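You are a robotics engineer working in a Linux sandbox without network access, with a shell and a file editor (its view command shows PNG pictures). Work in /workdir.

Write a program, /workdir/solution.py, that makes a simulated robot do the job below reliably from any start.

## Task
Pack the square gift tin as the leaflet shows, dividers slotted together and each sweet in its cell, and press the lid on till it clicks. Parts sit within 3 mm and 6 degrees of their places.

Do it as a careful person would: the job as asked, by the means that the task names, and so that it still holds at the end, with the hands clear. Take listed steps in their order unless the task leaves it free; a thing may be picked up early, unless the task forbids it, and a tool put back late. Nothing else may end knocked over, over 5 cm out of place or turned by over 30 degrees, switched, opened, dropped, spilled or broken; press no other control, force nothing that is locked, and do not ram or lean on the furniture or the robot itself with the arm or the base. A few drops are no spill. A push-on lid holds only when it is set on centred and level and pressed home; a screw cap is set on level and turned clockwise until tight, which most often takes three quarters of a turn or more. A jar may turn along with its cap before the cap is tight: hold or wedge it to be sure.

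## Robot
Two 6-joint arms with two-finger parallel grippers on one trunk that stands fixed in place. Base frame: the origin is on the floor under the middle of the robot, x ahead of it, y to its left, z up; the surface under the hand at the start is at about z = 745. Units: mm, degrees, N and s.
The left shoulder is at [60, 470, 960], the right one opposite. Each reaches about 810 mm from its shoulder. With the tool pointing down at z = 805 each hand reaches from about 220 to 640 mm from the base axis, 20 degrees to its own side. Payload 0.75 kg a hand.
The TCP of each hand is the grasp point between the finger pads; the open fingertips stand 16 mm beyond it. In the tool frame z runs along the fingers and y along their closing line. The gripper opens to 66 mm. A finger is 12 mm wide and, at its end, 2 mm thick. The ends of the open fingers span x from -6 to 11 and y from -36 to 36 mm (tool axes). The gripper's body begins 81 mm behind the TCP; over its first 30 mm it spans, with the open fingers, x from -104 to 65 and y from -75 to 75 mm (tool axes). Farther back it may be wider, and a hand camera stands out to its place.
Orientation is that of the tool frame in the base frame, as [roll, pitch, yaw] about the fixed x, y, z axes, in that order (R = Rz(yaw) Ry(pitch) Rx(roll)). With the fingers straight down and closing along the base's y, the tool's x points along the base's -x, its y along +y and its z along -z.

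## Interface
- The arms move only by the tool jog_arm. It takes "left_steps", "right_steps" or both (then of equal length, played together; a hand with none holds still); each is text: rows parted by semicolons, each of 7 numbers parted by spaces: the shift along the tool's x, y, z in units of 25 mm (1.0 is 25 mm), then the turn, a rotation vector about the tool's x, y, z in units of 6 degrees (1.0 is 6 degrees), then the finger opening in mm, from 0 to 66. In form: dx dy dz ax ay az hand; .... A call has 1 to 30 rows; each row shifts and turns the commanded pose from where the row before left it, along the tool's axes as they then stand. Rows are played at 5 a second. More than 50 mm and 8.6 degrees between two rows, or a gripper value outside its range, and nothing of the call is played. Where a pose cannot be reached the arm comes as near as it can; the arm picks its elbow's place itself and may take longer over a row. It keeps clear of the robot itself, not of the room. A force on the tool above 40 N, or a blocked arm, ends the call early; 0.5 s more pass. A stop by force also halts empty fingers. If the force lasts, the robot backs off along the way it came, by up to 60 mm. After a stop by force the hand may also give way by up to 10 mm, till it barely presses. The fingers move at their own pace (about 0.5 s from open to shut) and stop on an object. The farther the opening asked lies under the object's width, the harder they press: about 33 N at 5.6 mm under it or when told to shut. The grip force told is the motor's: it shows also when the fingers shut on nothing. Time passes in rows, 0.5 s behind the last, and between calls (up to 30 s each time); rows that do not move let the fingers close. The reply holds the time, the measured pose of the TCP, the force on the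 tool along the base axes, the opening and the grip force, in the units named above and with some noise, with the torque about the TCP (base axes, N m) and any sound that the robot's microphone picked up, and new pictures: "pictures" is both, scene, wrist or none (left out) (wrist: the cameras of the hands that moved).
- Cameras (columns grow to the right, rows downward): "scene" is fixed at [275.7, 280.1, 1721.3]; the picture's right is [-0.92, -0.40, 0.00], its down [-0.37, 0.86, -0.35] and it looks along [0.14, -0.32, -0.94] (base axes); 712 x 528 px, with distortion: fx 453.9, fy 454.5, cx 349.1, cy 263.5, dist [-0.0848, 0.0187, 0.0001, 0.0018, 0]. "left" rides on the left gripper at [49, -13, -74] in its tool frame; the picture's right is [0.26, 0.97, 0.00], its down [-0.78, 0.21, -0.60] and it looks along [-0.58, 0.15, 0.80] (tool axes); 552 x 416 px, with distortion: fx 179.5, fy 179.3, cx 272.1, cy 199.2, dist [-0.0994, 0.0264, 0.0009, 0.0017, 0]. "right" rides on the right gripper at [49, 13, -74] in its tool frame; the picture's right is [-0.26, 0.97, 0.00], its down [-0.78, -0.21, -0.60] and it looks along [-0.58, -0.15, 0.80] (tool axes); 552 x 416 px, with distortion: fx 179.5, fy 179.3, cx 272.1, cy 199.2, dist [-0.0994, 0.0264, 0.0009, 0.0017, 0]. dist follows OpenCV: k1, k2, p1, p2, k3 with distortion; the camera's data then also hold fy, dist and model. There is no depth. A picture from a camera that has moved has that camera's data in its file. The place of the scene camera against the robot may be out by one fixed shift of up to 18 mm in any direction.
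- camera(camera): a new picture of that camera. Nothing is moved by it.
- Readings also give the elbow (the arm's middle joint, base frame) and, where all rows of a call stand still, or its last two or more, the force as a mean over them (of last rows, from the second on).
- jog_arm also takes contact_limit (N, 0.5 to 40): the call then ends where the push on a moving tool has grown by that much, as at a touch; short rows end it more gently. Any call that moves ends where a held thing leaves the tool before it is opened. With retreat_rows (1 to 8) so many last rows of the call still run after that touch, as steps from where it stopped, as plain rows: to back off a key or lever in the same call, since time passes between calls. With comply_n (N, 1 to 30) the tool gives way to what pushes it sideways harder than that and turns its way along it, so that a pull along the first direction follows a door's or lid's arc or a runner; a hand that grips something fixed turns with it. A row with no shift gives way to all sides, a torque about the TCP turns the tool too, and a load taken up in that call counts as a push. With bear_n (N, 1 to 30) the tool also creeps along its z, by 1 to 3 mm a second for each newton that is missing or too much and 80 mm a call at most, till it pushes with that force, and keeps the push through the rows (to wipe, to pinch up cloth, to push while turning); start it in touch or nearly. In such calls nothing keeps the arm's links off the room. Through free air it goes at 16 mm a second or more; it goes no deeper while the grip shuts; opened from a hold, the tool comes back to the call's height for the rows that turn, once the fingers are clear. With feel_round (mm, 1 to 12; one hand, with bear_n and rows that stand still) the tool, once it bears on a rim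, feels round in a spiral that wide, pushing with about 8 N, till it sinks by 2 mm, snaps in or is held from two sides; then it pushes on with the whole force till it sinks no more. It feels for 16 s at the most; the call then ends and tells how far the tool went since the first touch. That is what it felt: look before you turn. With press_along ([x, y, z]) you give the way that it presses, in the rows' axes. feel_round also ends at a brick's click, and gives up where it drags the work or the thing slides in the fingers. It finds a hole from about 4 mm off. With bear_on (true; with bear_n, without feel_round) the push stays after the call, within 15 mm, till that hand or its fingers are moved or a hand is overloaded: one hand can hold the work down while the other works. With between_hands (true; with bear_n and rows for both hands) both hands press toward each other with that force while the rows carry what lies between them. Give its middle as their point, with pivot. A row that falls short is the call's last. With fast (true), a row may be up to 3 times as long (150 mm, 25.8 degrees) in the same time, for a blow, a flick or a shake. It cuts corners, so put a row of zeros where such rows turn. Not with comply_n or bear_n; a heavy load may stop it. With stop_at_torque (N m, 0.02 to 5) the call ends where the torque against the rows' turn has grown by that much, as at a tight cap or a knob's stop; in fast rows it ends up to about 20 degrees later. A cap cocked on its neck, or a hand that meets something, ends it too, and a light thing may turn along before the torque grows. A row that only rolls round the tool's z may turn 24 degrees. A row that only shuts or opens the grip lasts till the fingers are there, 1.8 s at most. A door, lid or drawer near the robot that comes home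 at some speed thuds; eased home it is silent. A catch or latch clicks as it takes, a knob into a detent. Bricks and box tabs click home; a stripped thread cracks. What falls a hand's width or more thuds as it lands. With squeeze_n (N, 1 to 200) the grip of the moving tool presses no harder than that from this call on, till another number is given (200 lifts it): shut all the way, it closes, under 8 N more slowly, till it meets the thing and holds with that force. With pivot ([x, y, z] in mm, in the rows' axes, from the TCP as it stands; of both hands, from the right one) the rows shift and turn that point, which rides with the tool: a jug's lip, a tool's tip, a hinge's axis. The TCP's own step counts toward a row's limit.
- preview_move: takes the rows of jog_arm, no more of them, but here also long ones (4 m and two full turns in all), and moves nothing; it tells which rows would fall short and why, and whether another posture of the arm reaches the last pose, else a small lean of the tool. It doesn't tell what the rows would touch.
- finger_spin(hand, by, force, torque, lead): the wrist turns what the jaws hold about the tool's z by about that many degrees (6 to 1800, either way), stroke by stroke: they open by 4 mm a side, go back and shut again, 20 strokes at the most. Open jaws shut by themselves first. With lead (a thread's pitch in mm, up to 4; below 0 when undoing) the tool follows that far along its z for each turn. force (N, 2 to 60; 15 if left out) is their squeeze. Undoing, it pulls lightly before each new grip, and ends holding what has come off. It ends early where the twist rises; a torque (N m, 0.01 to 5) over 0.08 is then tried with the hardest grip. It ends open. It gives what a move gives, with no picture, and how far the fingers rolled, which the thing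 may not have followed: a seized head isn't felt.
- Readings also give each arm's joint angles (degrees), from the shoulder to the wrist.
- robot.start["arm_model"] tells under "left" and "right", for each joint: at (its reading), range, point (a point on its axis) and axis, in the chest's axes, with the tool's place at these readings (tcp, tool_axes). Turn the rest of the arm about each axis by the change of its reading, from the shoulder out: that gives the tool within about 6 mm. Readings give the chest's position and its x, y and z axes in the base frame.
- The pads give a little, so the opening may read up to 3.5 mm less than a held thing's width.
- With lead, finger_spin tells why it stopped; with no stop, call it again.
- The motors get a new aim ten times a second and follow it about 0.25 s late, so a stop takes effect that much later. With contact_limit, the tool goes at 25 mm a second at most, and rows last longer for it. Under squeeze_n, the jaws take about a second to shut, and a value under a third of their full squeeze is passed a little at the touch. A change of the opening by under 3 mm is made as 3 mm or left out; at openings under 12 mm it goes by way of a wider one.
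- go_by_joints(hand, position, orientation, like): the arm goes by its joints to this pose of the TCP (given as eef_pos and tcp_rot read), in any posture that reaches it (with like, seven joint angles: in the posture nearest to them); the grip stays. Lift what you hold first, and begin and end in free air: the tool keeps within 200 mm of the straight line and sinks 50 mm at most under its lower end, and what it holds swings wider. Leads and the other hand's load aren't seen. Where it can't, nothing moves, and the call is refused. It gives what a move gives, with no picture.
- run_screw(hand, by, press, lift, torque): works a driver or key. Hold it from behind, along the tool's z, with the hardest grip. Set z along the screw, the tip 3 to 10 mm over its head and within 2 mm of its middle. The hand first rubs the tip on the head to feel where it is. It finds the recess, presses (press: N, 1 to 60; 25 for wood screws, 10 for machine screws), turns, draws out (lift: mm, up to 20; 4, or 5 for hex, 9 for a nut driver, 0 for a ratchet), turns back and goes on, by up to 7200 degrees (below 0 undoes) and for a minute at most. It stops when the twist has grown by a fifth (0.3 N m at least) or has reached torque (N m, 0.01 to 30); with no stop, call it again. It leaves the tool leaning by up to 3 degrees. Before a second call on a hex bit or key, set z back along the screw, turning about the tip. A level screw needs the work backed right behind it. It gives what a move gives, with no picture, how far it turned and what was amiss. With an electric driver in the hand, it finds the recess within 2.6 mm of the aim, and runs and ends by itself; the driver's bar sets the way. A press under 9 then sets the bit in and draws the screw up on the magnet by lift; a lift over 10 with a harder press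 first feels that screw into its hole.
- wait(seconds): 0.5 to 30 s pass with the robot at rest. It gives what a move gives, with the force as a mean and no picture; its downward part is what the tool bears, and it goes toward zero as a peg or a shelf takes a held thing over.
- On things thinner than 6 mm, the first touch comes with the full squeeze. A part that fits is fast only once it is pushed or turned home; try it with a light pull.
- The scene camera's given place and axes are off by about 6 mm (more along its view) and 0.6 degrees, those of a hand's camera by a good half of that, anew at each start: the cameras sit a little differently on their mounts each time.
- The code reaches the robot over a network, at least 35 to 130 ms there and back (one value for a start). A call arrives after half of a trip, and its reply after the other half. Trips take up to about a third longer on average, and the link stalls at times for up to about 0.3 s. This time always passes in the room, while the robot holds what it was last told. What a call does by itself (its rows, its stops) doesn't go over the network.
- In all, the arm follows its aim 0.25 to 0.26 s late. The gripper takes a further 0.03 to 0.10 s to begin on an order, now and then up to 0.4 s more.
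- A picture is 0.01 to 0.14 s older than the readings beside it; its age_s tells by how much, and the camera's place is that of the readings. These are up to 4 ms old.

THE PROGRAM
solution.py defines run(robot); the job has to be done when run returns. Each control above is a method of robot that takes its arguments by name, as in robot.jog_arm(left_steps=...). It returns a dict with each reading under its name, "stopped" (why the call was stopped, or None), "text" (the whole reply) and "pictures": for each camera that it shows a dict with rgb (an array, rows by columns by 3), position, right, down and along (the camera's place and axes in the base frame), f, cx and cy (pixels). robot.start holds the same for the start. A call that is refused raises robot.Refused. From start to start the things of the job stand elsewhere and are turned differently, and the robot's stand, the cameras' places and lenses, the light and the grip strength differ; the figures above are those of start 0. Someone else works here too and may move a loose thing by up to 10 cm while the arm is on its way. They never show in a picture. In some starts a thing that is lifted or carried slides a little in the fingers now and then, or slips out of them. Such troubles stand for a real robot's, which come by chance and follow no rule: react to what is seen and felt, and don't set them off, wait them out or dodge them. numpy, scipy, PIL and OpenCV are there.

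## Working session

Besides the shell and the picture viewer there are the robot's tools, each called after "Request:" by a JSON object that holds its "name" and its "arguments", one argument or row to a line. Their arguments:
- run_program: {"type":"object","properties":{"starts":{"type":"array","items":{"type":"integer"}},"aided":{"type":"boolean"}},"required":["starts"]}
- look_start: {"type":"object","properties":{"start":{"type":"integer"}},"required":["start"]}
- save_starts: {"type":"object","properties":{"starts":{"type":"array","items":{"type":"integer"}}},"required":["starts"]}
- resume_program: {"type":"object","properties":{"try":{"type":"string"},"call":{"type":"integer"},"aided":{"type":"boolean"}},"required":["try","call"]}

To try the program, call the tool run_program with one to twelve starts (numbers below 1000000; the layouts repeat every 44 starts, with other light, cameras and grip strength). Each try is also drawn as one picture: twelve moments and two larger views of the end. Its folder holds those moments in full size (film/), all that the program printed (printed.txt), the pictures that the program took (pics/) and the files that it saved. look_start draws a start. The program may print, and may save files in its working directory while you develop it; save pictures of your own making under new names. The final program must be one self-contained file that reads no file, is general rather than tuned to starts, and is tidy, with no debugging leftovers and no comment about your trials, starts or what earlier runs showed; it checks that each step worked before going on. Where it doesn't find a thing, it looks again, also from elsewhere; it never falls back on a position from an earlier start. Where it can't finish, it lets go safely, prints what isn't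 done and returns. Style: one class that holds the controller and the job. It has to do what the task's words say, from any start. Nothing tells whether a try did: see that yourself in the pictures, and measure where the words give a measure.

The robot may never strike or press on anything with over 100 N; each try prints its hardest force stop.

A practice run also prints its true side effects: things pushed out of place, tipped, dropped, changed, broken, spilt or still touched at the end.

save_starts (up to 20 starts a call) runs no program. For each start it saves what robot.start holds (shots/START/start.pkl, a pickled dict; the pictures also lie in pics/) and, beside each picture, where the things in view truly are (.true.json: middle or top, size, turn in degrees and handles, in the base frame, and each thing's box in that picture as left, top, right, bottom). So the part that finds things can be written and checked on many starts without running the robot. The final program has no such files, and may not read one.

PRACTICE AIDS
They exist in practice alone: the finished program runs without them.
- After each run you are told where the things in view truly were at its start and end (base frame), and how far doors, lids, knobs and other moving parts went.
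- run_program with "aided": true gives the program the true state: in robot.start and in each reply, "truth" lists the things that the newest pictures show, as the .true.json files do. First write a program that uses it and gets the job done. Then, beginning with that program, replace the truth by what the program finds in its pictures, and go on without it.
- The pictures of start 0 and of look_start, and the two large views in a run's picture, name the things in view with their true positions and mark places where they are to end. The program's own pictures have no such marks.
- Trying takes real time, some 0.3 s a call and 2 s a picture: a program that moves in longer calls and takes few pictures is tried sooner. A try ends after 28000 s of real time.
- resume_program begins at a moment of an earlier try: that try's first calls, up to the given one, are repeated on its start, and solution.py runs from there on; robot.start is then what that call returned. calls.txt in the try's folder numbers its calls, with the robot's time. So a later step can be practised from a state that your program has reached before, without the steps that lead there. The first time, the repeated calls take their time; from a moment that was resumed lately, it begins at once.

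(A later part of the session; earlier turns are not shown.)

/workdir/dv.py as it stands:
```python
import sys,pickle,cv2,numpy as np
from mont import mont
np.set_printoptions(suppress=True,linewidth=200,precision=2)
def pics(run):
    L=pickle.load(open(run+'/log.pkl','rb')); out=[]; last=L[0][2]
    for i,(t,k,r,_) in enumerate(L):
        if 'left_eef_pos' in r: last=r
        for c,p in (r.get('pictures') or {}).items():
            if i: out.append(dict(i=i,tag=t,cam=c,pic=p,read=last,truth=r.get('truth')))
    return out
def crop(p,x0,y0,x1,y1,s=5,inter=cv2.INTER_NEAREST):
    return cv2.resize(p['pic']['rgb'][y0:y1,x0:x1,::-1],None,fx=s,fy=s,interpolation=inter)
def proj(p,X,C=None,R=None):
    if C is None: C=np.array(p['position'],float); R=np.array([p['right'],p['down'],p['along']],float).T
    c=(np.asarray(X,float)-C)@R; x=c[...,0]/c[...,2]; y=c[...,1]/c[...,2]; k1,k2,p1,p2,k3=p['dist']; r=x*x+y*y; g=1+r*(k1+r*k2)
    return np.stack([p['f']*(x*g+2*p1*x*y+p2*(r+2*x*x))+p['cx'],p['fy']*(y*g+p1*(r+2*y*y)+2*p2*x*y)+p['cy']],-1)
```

View /workdir/v/a.png

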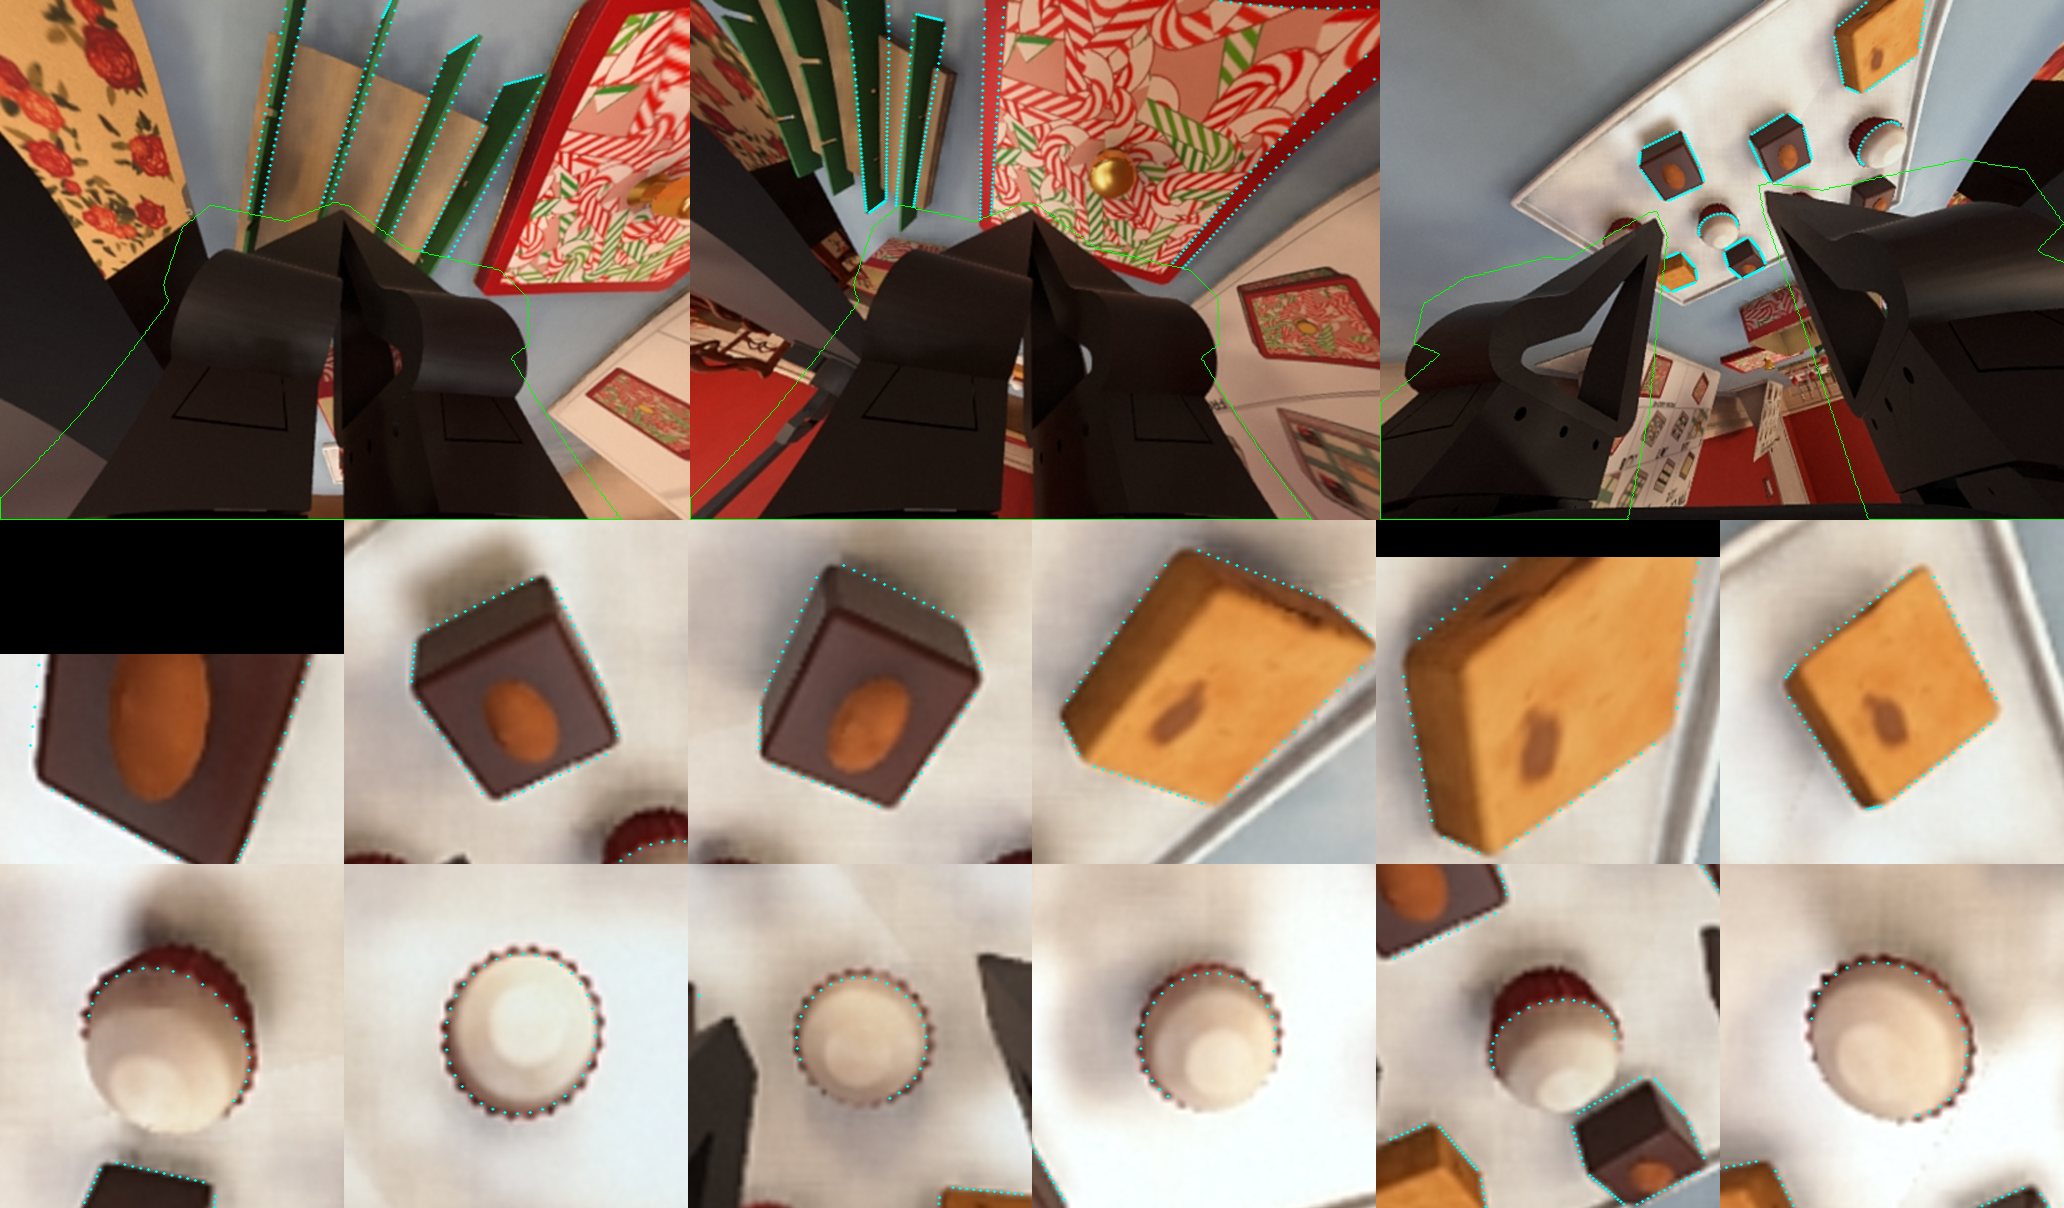

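```bash
cd /workdir && ls -la . src exp runs && cat src/a_geo.py
```

```text
.:
total 10408
drwxr-xr-x  9 agent agent    4096 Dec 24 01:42 .
drwxr-xr-x 22 root  root     4096 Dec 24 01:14 ..
-rw-r--r--  1 agent agent 3630581 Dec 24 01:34 cal1.pkl
-rw-r--r--  1 agent agent    5352 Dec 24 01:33 cal1.py
-rw-r--r--  1 agent agent 3384839 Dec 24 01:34 cal2.pkl
-rw-r--r--  1 agent agent    1381 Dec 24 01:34 cal2.py
-rw-r--r--  1 agent agent 3519732 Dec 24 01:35 cal3.pkl
-rw-r--r--  1 agent agent    1032 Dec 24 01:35 cal3.py
-rw-r--r--  1 agent agent    1689 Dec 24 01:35 cal4.py
-rw-r--r--  1 agent agent    4116 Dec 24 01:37 cal5.pkl
-rw-r--r--  1 agent agent    1480 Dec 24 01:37 cal5.py
-rw-r--r--  1 agent agent    2553 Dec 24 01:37 cal6.py
-rw-r--r--  1 agent agent     953 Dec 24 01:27 dv.py
drwxr-xr-x  2 agent agent    4096 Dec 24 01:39 exp
-rw-r--r--  1 agent agent    1285 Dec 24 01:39 fr.py
-rw-r--r--  1 agent agent     679 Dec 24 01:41 fr2.py
-rw-r--r--  1 agent agent     669 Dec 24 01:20 mont.py
drwxr-xr-x  2 agent agent    4096 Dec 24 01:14 pics
drwxr-xr-x  9 agent agent    4096 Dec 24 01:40 runs
-rw-r--r--  1 agent agent     606 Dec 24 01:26 sh.py
drwxr-xr-x 34 agent agent    4096 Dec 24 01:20 shots
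-rw-r--r--  1 agent agent    5627 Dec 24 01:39 solution.py
drwxr-xr-x  2 agent agent    4096 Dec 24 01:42 src
drwxr-xr-x  3 agent agent    4096 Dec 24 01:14 start0
-rw-r--r--  1 agent agent    1199 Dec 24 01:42 t1.py
drwxr-xr-x  2 agent agent    4096 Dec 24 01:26 v
-rw-r--r--  1 agent agent    2341 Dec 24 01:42 vt.py

exp:
total 32
drwxr-xr-x 2 agent agent 4096 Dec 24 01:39 .
drwxr-xr-x 9 agent agent 4096 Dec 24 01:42 ..
-rw-r--r-- 1 agent agent 4406 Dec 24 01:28 base.py
-rw-r--r-- 1 agent agent 1417 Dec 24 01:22 e1.py
-rw-r--r-- 1 agent agent 2015 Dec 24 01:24 e2.py
-rw-r--r-- 1 agent agent 1603 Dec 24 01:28 e3.py
-rw-r--r-- 1 agent agent 1221 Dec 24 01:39 e4.py

runs:
total 36
drwxr-xr-x 9 agent agent 4096 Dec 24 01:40 .
drwxr-xr-x 9 agent agent 4096 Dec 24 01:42 ..
drwxr-xr-x 3 agent agent 4096 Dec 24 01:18 002_start1
drwxr-xr-x 4 agent agent 4096 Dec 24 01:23 004_start0
drwxr-xr-x 4 agent agent 4096 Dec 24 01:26 005_start0
drwxr-xr-x 4 agent agent 4096 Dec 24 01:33 006_start16
drwxr-xr-x 4 agent agent 4096 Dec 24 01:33 006_start31
drwxr-xr-x 4 agent agent 4096 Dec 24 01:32 006_start4
drwxr-xr-x 4 agent agent 4096 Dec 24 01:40 007_start1

src:
total 36
drwxr-xr-x 2 agent agent  4096 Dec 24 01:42 .
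drwxr-xr-x 9 agent agent  4096 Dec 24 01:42 ..
-rw-r--r-- 1 agent agent  6220 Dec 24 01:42 a_geo.py
-rw-r--r-- 1 agent agent 16451 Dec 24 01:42 b_vis.py
"""Packs the square gift tin as its leaflet shows and presses the lid on.

Poses are 4 x 4 matrices in the base frame (mm), angles are degrees. A thing's own frame has
its origin in the middle of its underside; the tin's x axis runs from guide to guide.
"""
import itertools
import math
from types import SimpleNamespace

import cv2
import numpy as np
from scipy import ndimage
from scipy.spatial import ConvexHull
from scipy.spatial.transform import Rotation

LEFT, RIGHT = "left", "right"
TABLE = 745.0

# The arm: shoulder to elbow, elbow to wrist, wrist to TCP, and the upper arm's crank angle.
UPPER, FORE, WRIST, CRANK = 305.85, 300.0, 199.73, 11.27
SHOULDER = np.array([60.0, 470.0, 960.0])
REACH = 596.0
FRICTION = np.array([0.05, 0.70, 0.33, 0.20, 0.20, 0.12])   # how far each joint trails its aim
TIP = np.array([3.8, 0.0, 15.7])                            # middle of the fingertips, tool frame

# The things.
TIN_IN, TIN_OUT, TIN_FLOOR, TIN_TOP = 90.0, 92.5, 4.0, 54.0
SLOT, CELL = 30.0, 60.0
RACK, TRAY = 8.0, 4.0
SIZE = {"card": (179.0, 2.0, 28.0), "blondie": (32.0, 32.0, 18.0), "fudge": (29.0, 29.0, 22.0),
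        "snowball": (33.0, 33.0, 32.0), "lid": (192.0, 192.0, 14.0), "tin": (185.0, 185.0, TIN_TOP),
        "tray": (270.0, 196.0, 6.0)}
FRILL = 16.0
LID_PRINT = 85.0


# ---------------------------------------------------------------------------------- geometry

def shift(x=0.0, y=0.0, z=0.0):
    pose = np.eye(4)
    pose[:3, 3] = x, y, z
    return pose


def turn(axis, angle):
    i, j = {"x": (1, 2), "y": (2, 0), "z": (0, 1)}[axis]
    c, s = math.cos(math.radians(angle)), math.sin(math.radians(angle))
    pose = np.eye(4)
    pose[i, i], pose[i, j], pose[j, i], pose[j, j] = c, -s, s, c
    return pose


def twist(vector):
    """The pose made of a shift and a rotation vector."""
    pose = shift(*vector[:3])
    pose[:3, :3] = Rotation.from_rotvec(vector[3:], degrees=True).as_matrix()
    return pose


def untwist(pose):
    return np.r_[pose[:3, 3], Rotation.from_matrix(pose[:3, :3]).as_rotvec(degrees=True)]


def inverse(pose):
    return np.linalg.inv(pose)


def carry(pose, points):
    return np.asarray(points, float) @ pose[:3, :3].T + pose[:3, 3]


def yaw_of(pose):
    return math.degrees(math.atan2(pose[1, 0], pose[0, 0]))


def tilt_of(pose):
    return math.degrees(math.acos(np.clip(pose[2, 2], -1, 1)))


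def level(pose, z=None):
    """The same place and heading without any tilt."""
    return shift(pose[0, 3], pose[1, 3], pose[2, 3] if z is None else z) @ turn("z", yaw_of(pose))


def apart(a, b):
    """Distance between two poses as seen from above."""
    return math.hypot(*(a[:2, 3] - b[:2, 3]))


def wrap(angle, period=360.0):
    return (angle + period / 2) % period - period / 2


def blend(a, b, part):
    step = untwist(inverse(a) @ b)
    return a @ twist(step * part)


def pointing_down(yaw=0.0, lean=0.0, roll=0.0):
    """The tool with its fingertips at the origin; its camera faces yaw, its fingers lean that way."""
    return turn("z", yaw) @ turn("x", roll) @ turn("y", 180 - lean) @ shift(*-TIP)


def shoulder(side):
    return SHOULDER * (1, 1 if side == LEFT else -1, 1)


def tool_pose(side, q):
    return (shift(*shoulder(side)) @ turn("z", q[0]) @ turn("y", q[1]) @ shift(z=UPPER) @ turn("y", q[2])
            @ shift(z=FORE) @ turn("z", q[3]) @ turn("y", q[4]) @ turn("z", q[5]) @ shift(z=WRIST))


def joints_for(side, pose):
    """Elbow-up joint angles for a tool pose; a pose beyond reach gives a straight elbow."""
    x, y, z = pose[:3, 3] - WRIST * pose[:3, 2] - shoulder(side)
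    bend = math.acos(np.clip((x * x + y * y + z * z - UPPER ** 2 - FORE ** 2) / (2 * UPPER * FORE), -1, 1))
    lift = math.atan2(math.hypot(x, y), z) - math.atan2(FORE * math.sin(bend), UPPER + FORE * math.cos(bend))
    waist, lift, bend = np.degrees([math.atan2(y, x), lift, bend])
    rest = (turn("z", waist) @ turn("y", lift + bend)).T @ pose
    wrist = [math.atan2(rest[1, 2], rest[0, 2]), math.acos(np.clip(rest[2, 2], -1, 1)),
             math.atan2(rest[2, 1], -rest[2, 0])]
    return np.r_[waist, lift, bend, np.degrees(wrist)]


def sag(q):
    """How far the arm's weight draws each joint past its aim."""
    upper, fore = math.sin(math.radians(q[1])), math.sin(math.radians(q[1] + q[2]))
    return np.array([0.0, 0.9 * upper + 0.52 * fore, 0.36 * fore, 0.0, 0.0, 0.0])


def box(low, high):
    """A convex solid as rows (normal, offset); it is where all of them are negative."""
    return np.r_[np.c_[np.eye(3), -np.array(high, float)], np.c_[-np.eye(3), np.array(low, float)]]


def placed(solid, pose):
    return solid @ inverse(pose)


def body(kind, margin=0.0):
    x, y, z = SIZE[kind]
    return box((-x / 2 - margin, -y / 2 - margin, -margin), (x / 2 + margin, y / 2 + margin, z + margin))


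def hull(sections):
    """The convex solid round rectangles given as (x from, x to, y from, y to, z)."""
    corners = [(x, y, s[4]) for s in sections for x in s[:2] for y in s[2:4]]
    return np.unique(ConvexHull(corners).equations.round(6), axis=0)


FINGER = [hull([(-3.5, 11, -1.5, 3, 17.5), (-22, 21, 2, 26, -36), (-28, 21, 3, 28, -50)]),
          hull([(10, 25, 3, 28, -33), (10, 30.5, 3, 28, -39), (10, 31, 3, 28, -47), (10, 26, 3, 28, -53)]),
          hull([(-28, 21, 3, 29, -48), (-28, 21, 3, 29, -82)])]
PALM = box((-104, -75, -200), (30, 75, -78))
TIN_WALLS = [placed(box((TIN_IN, -TIN_OUT, 0), (TIN_OUT, TIN_OUT, TIN_TOP)), turn("z", 90 * k)) for k in range(4)]


def finger_frames(tool, gap):
    return [tool @ np.diag([1.0, sign, 1, 1]) @ shift(y=gap / 2) for sign in (1, -1)]


def gripper(tool, gap):
    return [placed(part, frame) for frame in finger_frames(tool, gap) for part in FINGER] + [placed(PALM, tool)]


def blocked(eye, points, solids, near=0.0, far=0.995):
    """Which sight lines meet a solid between near and far (the point itself lies at 1)."""
    hit = np.zeros(len(points), bool)
    for solid in solids:
        rate = (points - eye) @ solid[:, :3].T + 1e-9
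        cross = -(solid[:, :3] @ eye + solid[:, 3]) / rate
        hit |= (np.where(rate < 0, cross, near).max(1, initial=near)
                < np.where(rate > 0, cross, far).min(1, initial=far))
    return hit
```

```bash
cd /workdir && cat src/b_vis.py && cat vt.py && cat t1.py
```

```text
# ------------------------------------------------------------------------------------ vision

def project(view, points):
    local = (points - view.pose[:3, 3]) @ view.pose[:3, :3]
    depth = np.maximum(local[..., 2], 1e-3)
    x, y = np.clip(local[..., 0] / depth, -9, 9), np.clip(local[..., 1] / depth, -9, 9)
    k1, k2, p1, p2, k3 = view.dist
    r = x * x + y * y
    gain = 1 + np.polyval([k3, k2, k1, 0], np.minimum(r, view.field))
    bent = np.stack([x * gain + 2 * p1 * x * y + p2 * (r + 2 * x * x),
                     y * gain + 2 * p2 * x * y + p1 * (r + 2 * y * y)], -1)
    return bent * view.focal + view.centre


def in_picture(view, pixels, border=3):
    return np.all((pixels > border) & (pixels < np.array(view.rgb.shape[1::-1]) - 1 - border), -1)


def sample(image, pixels):
    return cv2.remap(image, pixels.astype(np.float32), None, cv2.INTER_LINEAR, borderMode=cv2.BORDER_REPLICATE)


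def make_view(picture):
    pose = shift(*picture["position"])
    pose[:3, :3] = Rotation.from_matrix(np.array([picture[k] for k in ("right", "down", "along")]).T).as_matrix()
    focal = np.array([picture["f"], picture.get("fy", picture["f"])])
    centre = np.array([picture["cx"], picture["cy"]]) - 0.5
    return SimpleNamespace(rgb=np.asarray(picture["rgb"], np.float32), pose=pose, focal=focal, centre=centre,
                           dist=picture.get("dist", np.zeros(5)), field=1.6 * np.sum((centre / focal) ** 2),
                           side=None, hands=[])


def ramp(value, low, high):
    return np.clip((value - low) / (high - low), 0, 1)


def colour(name, rgb):
    """How surely (0 to 1) each pixel has the named colour."""
    r, g, b = rgb[..., 0], rgb[..., 1], rgb[..., 2]
    top = rgb.max(-1) + 12
    if name == "green":
        return ramp((g - np.maximum(r, b)) / top, 0.03, 0.14)
    if name == "red":
        return ramp((r - g - np.abs(g - b)) / top, 0.22, 0.42)
    if name == "reddish":
        return ramp((r - g - np.abs(g - b)) / top, 0.07, 0.2)
    if name == "orange":
        return ramp((r - b) / top, 0.3, 0.45) * ramp((g - b) / top, 0.12, 0.2) * ramp((r - g) / top, 0.05, 0.12)
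    if name == "cream":
        return ramp((g - b) / top, 0.05, 0.14) * ramp((2 * g - r - b) / top, -0.12, -0.04) * ramp(r - g, -12, -2)
    if name == "brown":
        return ramp(g, 150, 110) * ramp((r - g) / top, 0.03, 0.1) * ramp((r - g) / top, 0.7, 0.55)
    return ramp(rgb.min(-1), 90, 150) * ramp(np.ptp(rgb, axis=-1) / top, 0.4, 0.28) * ramp(r - b, -22, -8)


# Each kind of edge: the colour mix that rises outward across it, the colour that must end there,
# and the rise that counts as a clear edge.
EDGE_KINDS = {"rim": ((1, -2, 1), None, 24), "floor": ((0, 0, -1), None, 20), "red": ((-1, 2, -1), None, 40),
              "frill": ((0.3, -1.3, 0.5), None, 24), "dark": ((0.3, 0.4, 0.3), None, 40),
              "green": ((0.8, 0, 0.2), "green", 24), "orange": ((0, 0, 1), "orange", 36)}


def edge(kind, start, end, outward, spacing=4.0):
    """Points along a straight edge, with its direction and a step toward its outer side."""
    start, end = np.array(start, float), np.array(end, float)
    length = np.linalg.norm(end - start)
    count = max(1, round(length / spacing))
    points = start + np.outer((np.arange(count) + 0.5) / count, end - start)
    return kind, points, np.tile((end - start) / length, (count, 1)), np.tile(np.array(outward, float), (count, 1))


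def outline(kind, size, eye, spacing, bevel=0.0):
    """The edges of a box that part it from its background as seen from the eye."""
    half = np.array(size) / 2
    middle = np.array([0, 0, half[2]])
    edges = []
    for along, sa, sb in itertools.product(range(3), (1, -1), (1, -1)):
        axis, a, b = np.roll(np.eye(3), -along, 0) * [[1], [sa], [sb]]
        at = middle + (a + b) * half
        if ((eye - at) @ a > 0) != ((eye - at) @ b > 0) and half[along] > 2:
            outward = np.cross(axis, eye - at)
            outward *= np.sign(outward @ (a + b)) / np.linalg.norm(outward)
            at = at + bevel * (outward - a - b)
            run = axis * (half - bevel - 1)
            edges.append(edge(kind, at - run, at + run, outward, spacing[along]))
    return edges


def square(edges_of_side, eye):
    """The edges of one side of a square thing, repeated on all four."""
    edges = []
    for k in range(4):
        quarter = turn("z", 90 * k)[:3, :3]
        edges += [(kind, *(part @ quarter.T for part in parts)) for kind, *parts in edges_of_side(eye @ quarter)]
    return edges


def tin_edges(eye):
    def side(eye):
        band = (1.95, 0, -13 if eye[0] - TIN_OUT > 0.02 * (eye[2] - TIN_TOP) else 0)
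        edges = [edge("rim", (91.2, -86, TIN_TOP), (91.2, 86, TIN_TOP), band)]
        for a, b in ((-86, -38), (-22, 22), (38, 86)):
            kind, points, along, outward = edge("floor", (TIN_IN, a, TIN_FLOOR), (TIN_IN, b, TIN_FLOOR), (1, 0, 0))
            mouth = points + (eye - points) * (TIN_TOP - TIN_FLOOR) / (eye[2] - TIN_FLOOR)
            seen = np.abs(mouth[:, :2]).max(1) < TIN_IN - 5
            edges.append((kind, points[seen], along[seen], outward[seen]))
        return edges
    return square(side, eye)


def lid_edges(eye):
    half, top = SIZE["lid"][0] / 2, SIZE["lid"][2]

    def side(eye):
        z = 1.5 if eye[0] > half else top
        return [edge("rim", (LID_PRINT, -80, top), (LID_PRINT, 80, top), (half - LID_PRINT, 0, 0)),
                edge("red", (half, -86, z), (half, 86, z), (1, 0, 0))]
    return square(side, eye)


def snowball_edges(eye):
    angle = np.radians(np.arange(0, 360, 10.0))
    outward = np.c_[np.cos(angle), np.sin(angle), 0 * angle]
    points = outward * (SIZE["snowball"][0] / 2 - 1) + (0, 0, FRILL)
    sight = eye - points
    seen = np.sum(sight * outward, 1) > -0.3 * sight[:, 2]
    return [("frill", points[seen], np.cross((0, 0, 1), outward)[seen], outward[seen])]


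def finger_edges(eye):
    return [edge("dark", (9.6, 2.2, 12.1), (13.5, 11.1, -7.5), (0.5, 1, 0.5), 2.5),
            edge("dark", (7.6, 0, 15.67), (-0.3, 0, 15.67), (0, -1, 0.5), 1.3),
            edge("dark", (-3.3, 0.57, 10), (-14.5, 3.68, -21), (-0.3, -1, 0), 4)]


EDGES = {"tin": tin_edges, "lid": lid_edges, "snowball": snowball_edges, "finger": finger_edges,
         "card": lambda eye: outline("green", SIZE["card"], eye, (4, 4, 2)),
         "fudge": lambda eye: outline("dark", SIZE["fudge"], eye, (2, 2, 2.5), 1.5),
         "blondie": lambda eye: outline("orange", SIZE["blondie"], eye, (2, 2, 2.5), 1.5)}


def edge_strength(kind, profiles, width):
    """How clearly an edge shows at each half pixel of each profile; 1 is a clear edge."""
    mix, inside, clear = EDGE_KINDS[kind]
    signal = profiles @ np.float32(mix) / clear
    strength = 4 * ndimage.gaussian_filter1d(signal, 1.2, axis=1, order=1)
    if kind == "rim":
        ridge = -10 * ndimage.gaussian_filter1d(signal, 2, axis=1, order=2)
        strength = np.where(width[:, None] < 2.6, ridge, strength)
    if inside:
        member = colour(inside, profiles)
        ends = ndimage.maximum_filter1d(np.roll(member, 3, 1), 3, axis=1) - np.roll(member, -4, 1)
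        strength *= ramp(ndimage.maximum_filter1d(ends, 3, axis=1), 0.1, 0.5)
    return strength


def search_edges(view, kind, pose, radius, solids=(), alike=()):
    """Looks across each visible edge point of a thing, up to radius pixels either way.

    Gives the strengths found, each point's motion (pixels) per unit of the thing's own twist, and
    where on its profile the edge is expected.
    """
    eye = view.pose[:3, 3]
    steps = np.arange(-2 * radius - 8, 2 * radius + 9) / 2
    found = [(np.zeros((0, len(steps) - 14)), np.zeros((0, 6)), np.zeros(0))]
    for name, group in itertools.groupby(sorted(EDGES[kind](carry(inverse(pose), eye)), key=lambda e: e[0]),
                                         key=lambda e: e[0]):
        points, along, outward = (np.concatenate(part) for part in list(zip(*group))[1:])
        world = carry(pose, points)
        pixels = project(view, world)
        seen = in_picture(view, pixels) & ~blocked(eye, world, solids) & ~blocked(eye, world, alike, 0, 9)
        if not seen.any():
            continue
        points, along, outward, pixels = points[seen], along[seen], outward[seen], pixels[seen]
        motion = np.stack([project(view, carry(pose, points + 0.1 * axis)) - pixels for axis in np.eye(3)], -1) * 10
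        tangent = np.einsum("nij,nj->ni", motion, along)
        tangent /= np.linalg.norm(tangent, axis=1, keepdims=True) + 1e-9
        normal = tangent[:, ::-1] * (1, -1)
        width = np.einsum("ni,nij,nj->n", normal, motion, outward)
        normal *= np.where(width < 0, -1, 1)[:, None]
        line = pixels[:, None] + normal[:, None] * steps[:, None]
        profiles = np.mean([sample(view.rgb, line + k * tangent[:, None]) for k in (-1.5, -0.5, 0.5, 1.5)], 0)
        pull = np.einsum("ni,nij->nj", normal, motion)
        width = np.abs(width)
        found.append((edge_strength(name, profiles, width)[:, 7:-7], np.c_[pull, np.radians(np.cross(points, pull))],
                      np.where((name == "rim") & (width < 2.6), width / 2, 0)))
    return [np.concatenate(part) for part in zip(*found)]


def vote(strength, motion, mean, spread):
    """The twist that lays most edge points on an edge, by a narrowing random search."""
    random = np.random.default_rng(0)
    middle = strength.shape[1] // 2
    votes = np.pad(ramp(strength, 0.25, 1), ((0, 0), (1, 1)))
    tries = mean + random.normal(size=(4000, 6)) * spread
    for blur in np.geomspace(max(middle / 6, 2), 2, 6):
        smooth = ndimage.gaussian_filter1d(ndimage.maximum_filter1d(votes, int(blur) | 1, axis=1), blur / 1.5, axis=1)
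        smooth[:, [0, -1]] = 0
        index = np.clip(np.rint(2 * tries @ motion.T).astype(int) + middle + 1, 0, votes.shape[1] - 1)
        score = smooth[np.arange(len(motion)), index].sum(1) - 0.3 * np.sum(((tries - mean) / spread) ** 2, 1)
        best = tries[np.argsort(-score)[:60]]
        a, b, c = random.integers(60, size=(3, 1500))
        tries = np.r_[best, best[a // 2] + 0.45 * (best[b] - best[c])]
    return best[0]


def nearest_peaks(strength, expected, radius):
    """Offset (pixels) and weight of the edge on each profile that is clearest and nearest."""
    before, here, after = strength[:, :-2], strength[:, 1:-1], strength[:, 2:]
    place = (np.arange(here.shape[1]) - here.shape[1] // 2) / 2 - expected[:, None]
    merit = np.where((here >= before) & (here > after), here, 0) / (1 + (place / radius) ** 2)
    at = np.arange(len(here)), merit.argmax(1)
    curve = np.minimum(before[at] - 2 * here[at] + after[at], -1e-6)
    offset = place[at] + np.clip((before[at] - after[at]) / curve, -1, 1) / 4
    return offset, ramp(here[at], 0.3, 1) * (merit[at] > 0)


def fit(kind, guess, views, spread, radius=6, solids=(), alike=()):
    """Refines a thing's pose on its edges. Spread is the guess's doubt in the thing's own axes.

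    The result holds the pose, how many edge points agree with it, their share of those that
    should show, and the pose's information matrix.
    """
    spread = np.array(spread, float)
    result = SimpleNamespace(pose=guess, count=0.0, share=0.0, information=np.zeros((6, 6)))
    for span in [r for r in (radius, radius // 3) if r > 4] + [4, 2, 2]:
        found = [search_edges(view, kind, result.pose, span, [*view.hands, *solids], alike) for view in views]
        strength, motion, expected = (np.concatenate(part) for part in zip(*found))
        if len(motion) < 6:
            result.count = result.share = 0.0
            break
        back = untwist(inverse(result.pose) @ guess)
        if span > 4:
            result.pose = result.pose @ twist(vote(strength, motion, back, spread))
            continue
        offset, clear = nearest_peaks(strength, expected, span)
        step = np.zeros(6)
        for scale in np.geomspace(span / 2, 0.4, 5):
            weight = clear / (1 + ((motion @ step - offset) / scale) ** 2) / 0.7 ** 2
            result.information = motion.T @ (motion * weight[:, None])
            step = np.linalg.solve(result.information + np.diag(spread ** -2),
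                                   motion.T @ (weight * offset) + back / spread ** 2)
        result.pose = result.pose @ twist(step)
        result.count = float(np.sum((clear > 0.15) & (np.abs(motion @ step - offset) < 0.9)))
        result.share = result.count / len(motion)
    return result


# What each thing looks like from above: the height to look at, the period of its shape, and zones
# (colour, weight, from, to) given as distances outside its footprint.
LOOKS = {"tin": (TIN_TOP, 90, [("ridge", 0.7, -4, 4), ("cream", 0.3, -22, -5), ("cream", -0.4, 6, 16),
                               ("ridge", -1.5, -93, -9), ("brown", -0.3, -93, -9)]),
         "lid": (14, 90, [("red", 0.8, -10, -1), ("red", -0.8, 6, 16), ("ridge", 0.5, -96, -14)]),
         "tray": (TRAY, 180, [("white", 0.7, -25, -3), ("white", -0.7, 3, 15), ("white", 0.3, -99, -25),
                              ("ridge", -1, -25, -3), ("cream", -0.5, -99, -3)]),
         "card": (RACK + 22, 180, [("green", 1, -1, 1.5), ("green", -0.7, 12, 22), ("red", -1, -1, 20)]),
         "fudge": (TRAY + 16, 90, [("brown", 0.8, -7, -1), ("orange", 0.3, -15, -8), ("brown", -0.8, 7, 13),
                                   ("red", -1, 3, 13)]),
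         "blondie": (TRAY + 13, 90, [("orange", 1, -16, -1), ("orange", -1, 6, 12), ("red", -1, 3, 12)]),
         "snowball": (TRAY + FRILL, 0, [("ridge", 1, -3, 3), ("white", 0.5, -17, -7), ("ridge", -2, -17, -7),
                                        ("ridge", -1, 8, 13), ("brown", -1, -17, -4), ("orange", -1, -17, 2)])}


def colour_map(view, name):
    if name != "ridge":
        return colour(name, view.rgb)
    smooth = cv2.GaussianBlur(view.rgb, (0, 0), 0.6)
    redness = smooth @ np.float32([1, -2, 1]) / (cv2.dilate(smooth[..., 0], np.ones((5, 5))) + 40)
    thin = cv2.morphologyEx(np.maximum(redness, -0.03), cv2.MORPH_TOPHAT, np.ones((9, 9)))
    return cv2.dilate(ramp(thin, 0.06, 0.16), np.ones((2, 2)))


def find(kind, view, area, count=1, solids=(), z=None):
    """The likeliest places of a kind of thing within an area (x from, x to, y from, y to), best first."""
    height, period, zones = LOOKS[kind]
    length, width, _ = SIZE[kind]
    pitch = 2.5 if width > 100 else 1.5
    foot = TABLE + {"card": RACK, "tin": 0, "lid": 0, "tray": 0}.get(kind, TRAY)
    rise = 0 if z is None else z - foot
    extent = math.ceil((math.hypot(length, width) / 2 + 22) / pitch)
    xs, ys = (np.arange(low - extent * pitch, high + extent * pitch, pitch) for low, high in (area[:2], area[2:]))
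    plane = np.stack(np.meshgrid(xs, ys, [TABLE + height + rise], indexing="ij"), -1)[:, :, 0]
    pixels = project(view, plane)
    free = ~blocked(view.pose[:3, 3], plane[::2, ::2].reshape(-1, 3), [*view.hands, *solids])
    free = np.kron(free.reshape(plane[::2, ::2].shape[:2]), np.ones((2, 2)))[:len(xs), :len(ys)]
    seen = np.float32(in_picture(view, pixels) * free)
    maps = {name: sample(np.float32(colour_map(view, name)), pixels) * seen for name in {zone[0] for zone in zones}}
    grid = np.stack(np.meshgrid(*[np.arange(-extent, extent + 1) * pitch] * 2, indexing="ij"), -1)
    best, heading = np.full(seen.shape, -9.0), np.zeros(seen.shape)
    for yaw in np.arange(0, max(period, 1), 3 if length > 100 else 10):
        local = np.abs(grid @ turn("z", yaw)[:2, :2])
        outside = (local - (length / 2, width / 2)).max(-1) if period else np.hypot(*local.T) - length / 2
        score = 0
        for name, weight, low, high in zones:
            zone = np.float32((outside >= low) & (outside <= high))
            zone /= zone.sum()
            score = score + weight * cv2.filter2D(maps[name], -1, zone) / np.maximum(cv2.filter2D(seen, -1, zone), 0.75)
        heading[score > best] = yaw
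        best = np.maximum(best, score)
    best, heading, plane = (part[extent:-extent, extent:-extent] for part in (best, heading, plane))
    places = []
    for _ in range(count):
        at = np.unravel_index(best.argmax(), best.shape)
        pose = shift(*plane[at][:2], foot + rise) @ turn("z", heading[at])
        places.append((best[at], pose))
        local = np.abs(carry(inverse(pose), plane))
        best[(local[..., 0] < 0.85 * length) & (local[..., 1] < max(0.85 * width, 24))] = -9
    return places

from dv import *
import json,time
exec(open('src/a_geo.py').read()+open('src/b_vis.py').read())
NM={'gift':'tin','lid':'lid','divider':'card','fudge':'fudge','snow':'snowball','blond':'blondie'}
def truths(things):
    out={}
    for t in things:
        k=[v for a,v in NM.items() if a in t['name']]
        if k: out.setdefault(k[0],[]).append(shift(*t['centre'][:2],t['foot_top_z'][0])@turn('z',t['yaw']))
    return out
def truth(s): return truths(json.load(open(f'shots/{s}/pics/000_scene.true.json'))['things'])
def calviews(s,tags):
    CAL=pickle.load(open('cal5.pkl','rb')); out=[]
    for e in pics(f'runs/006_start{s}'):
        if e['tag'] in tags:
            h=e['cam']; v=make_view(e['pic']); c=CAL[s,h]; M=np.eye(4); M[:3,3],M[:3,:3]=c['m']; sg=-1 if h=='left' else 1
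            q=joints_for(h,v.pose@inverse(M))+c['x'][:6]*[sg,1,1,sg,1,sg]; M[:3,3],M[:3,:3]=c['true']; v.tool=tool_pose(h,q); v.raw=v.pose; v.pose=v.tool@M
            v.gap=e['read'][h+'_finger_gap']; v.hands=gripper(v.tool,v.gap); v.side=h; out.append(v)
    return out
def draw(v,items,sc=2,mask=False,solids=()):
    im=cv2.resize(v.rgb[:,:,::-1].astype(np.uint8),None,fx=sc,fy=sc,interpolation=cv2.INTER_CUBIC)
    if mask:
        h,w=v.rgb.shape[:2]; g=np.stack(np.meshgrid(np.arange(w),np.arange(h)),-1).reshape(-1,1,2).astype(float)
        K=np.array([[v.focal[0],0,v.centre[0]],[0,v.focal[1],v.centre[1]],[0,0,1]]); u=cv2.undistortPoints(g,K,np.array(v.dist))[:,0]
        m=blocked(v.pose[:3,3],carry(v.pose,np.c_[u,np.ones(len(u))]*300),v.hands).reshape(h,w).astype(np.uint8)
        cv2.drawContours(im,cv2.findContours(cv2.resize(m,None,fx=sc,fy=sc),cv2.RETR_LIST,cv2.CHAIN_APPROX_NONE)[0],-1,(0,255,0),1)
    for it in items:
        k,p=it[:2]; col=it[2] if len(it)>2 else (255,255,0)
        for e in EDGES[k](carry(inverse(p),v.pose[:3,3])):
            X=carry(p,e[1]); X=X[~blocked(v.pose[:3,3],X,[*v.hands,*solids] if k!='finger' else [])]
            for u in project(v,X):
                if abs(u).max()<2000: cv2.circle(im,tuple(np.round(((u+.5)*sc-.5)*16).astype(int).tolist()),14,col,-1,cv2.LINE_AA,4)
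    return im
def around(v,im,P,sc,r=60):
    u=((project(v,np.array(P)))*sc).astype(int); r=int(r*sc); im=np.pad(im,((r,r),(r,r),(0,0))); u=np.clip(u,0,np.array(im.shape[1::-1])-2*r)
    return im[u[1]:u[1]+2*r,u[0]:u[0]+2*r]
from vt import *
ims=[];cr=[]
for s in(31,16,4):
    T=truth(s); V=calviews(s,('tray','rack','lid')); E={}
    for i,v in enumerate(V):
        items=[]
        for k in T:
            if k=='tin':continue
            for j,p in enumerate(T[k]):
                d=np.linalg.norm(p[:3,3]-v.pose[:3,3])
                if d>260: continue
                f=fit(k,p@twist(np.array([2,-2,0,0,0,1.5])),[v],[3,3,.5,.1,.1,3],8,alike=[placed(body('card',1),o) for o in T['card'] if o is not p and k=='card'])
                if f.count>12: E.setdefault(k,[]).append(np.r_[untwist(inverse(p)@f.pose)[[0,1,2,5]],f.count,f.share]); items.append((k,f.pose))
        if s==31:
            if i in(1,9,14): ims.append(draw(v,items,1.25,True))
            im=draw(v,items,4)
            cr+=[(k,np.linalg.norm(p[:3,3]-v.pose[:3,3]),around(v,im,p[:3,3]+[0,0,12],4,43)) for k,p in items if k in('fudge','blondie','snowball')]
    for k,e in E.items(): print(s,k,len(e),np.median(e,0),np.std(e,0))
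cr.sort(key=lambda c:c[1]); a=mont(ims,3); b=mont([c[2] for k in('fudge','blondie','snowball') for c in [c for c in cr if c[0]==k][:(3 if k!='snowball' else 6)]],6)
cv2.imwrite('v/a.png',np.vstack([a[:,:b.shape[1]],b]))
```

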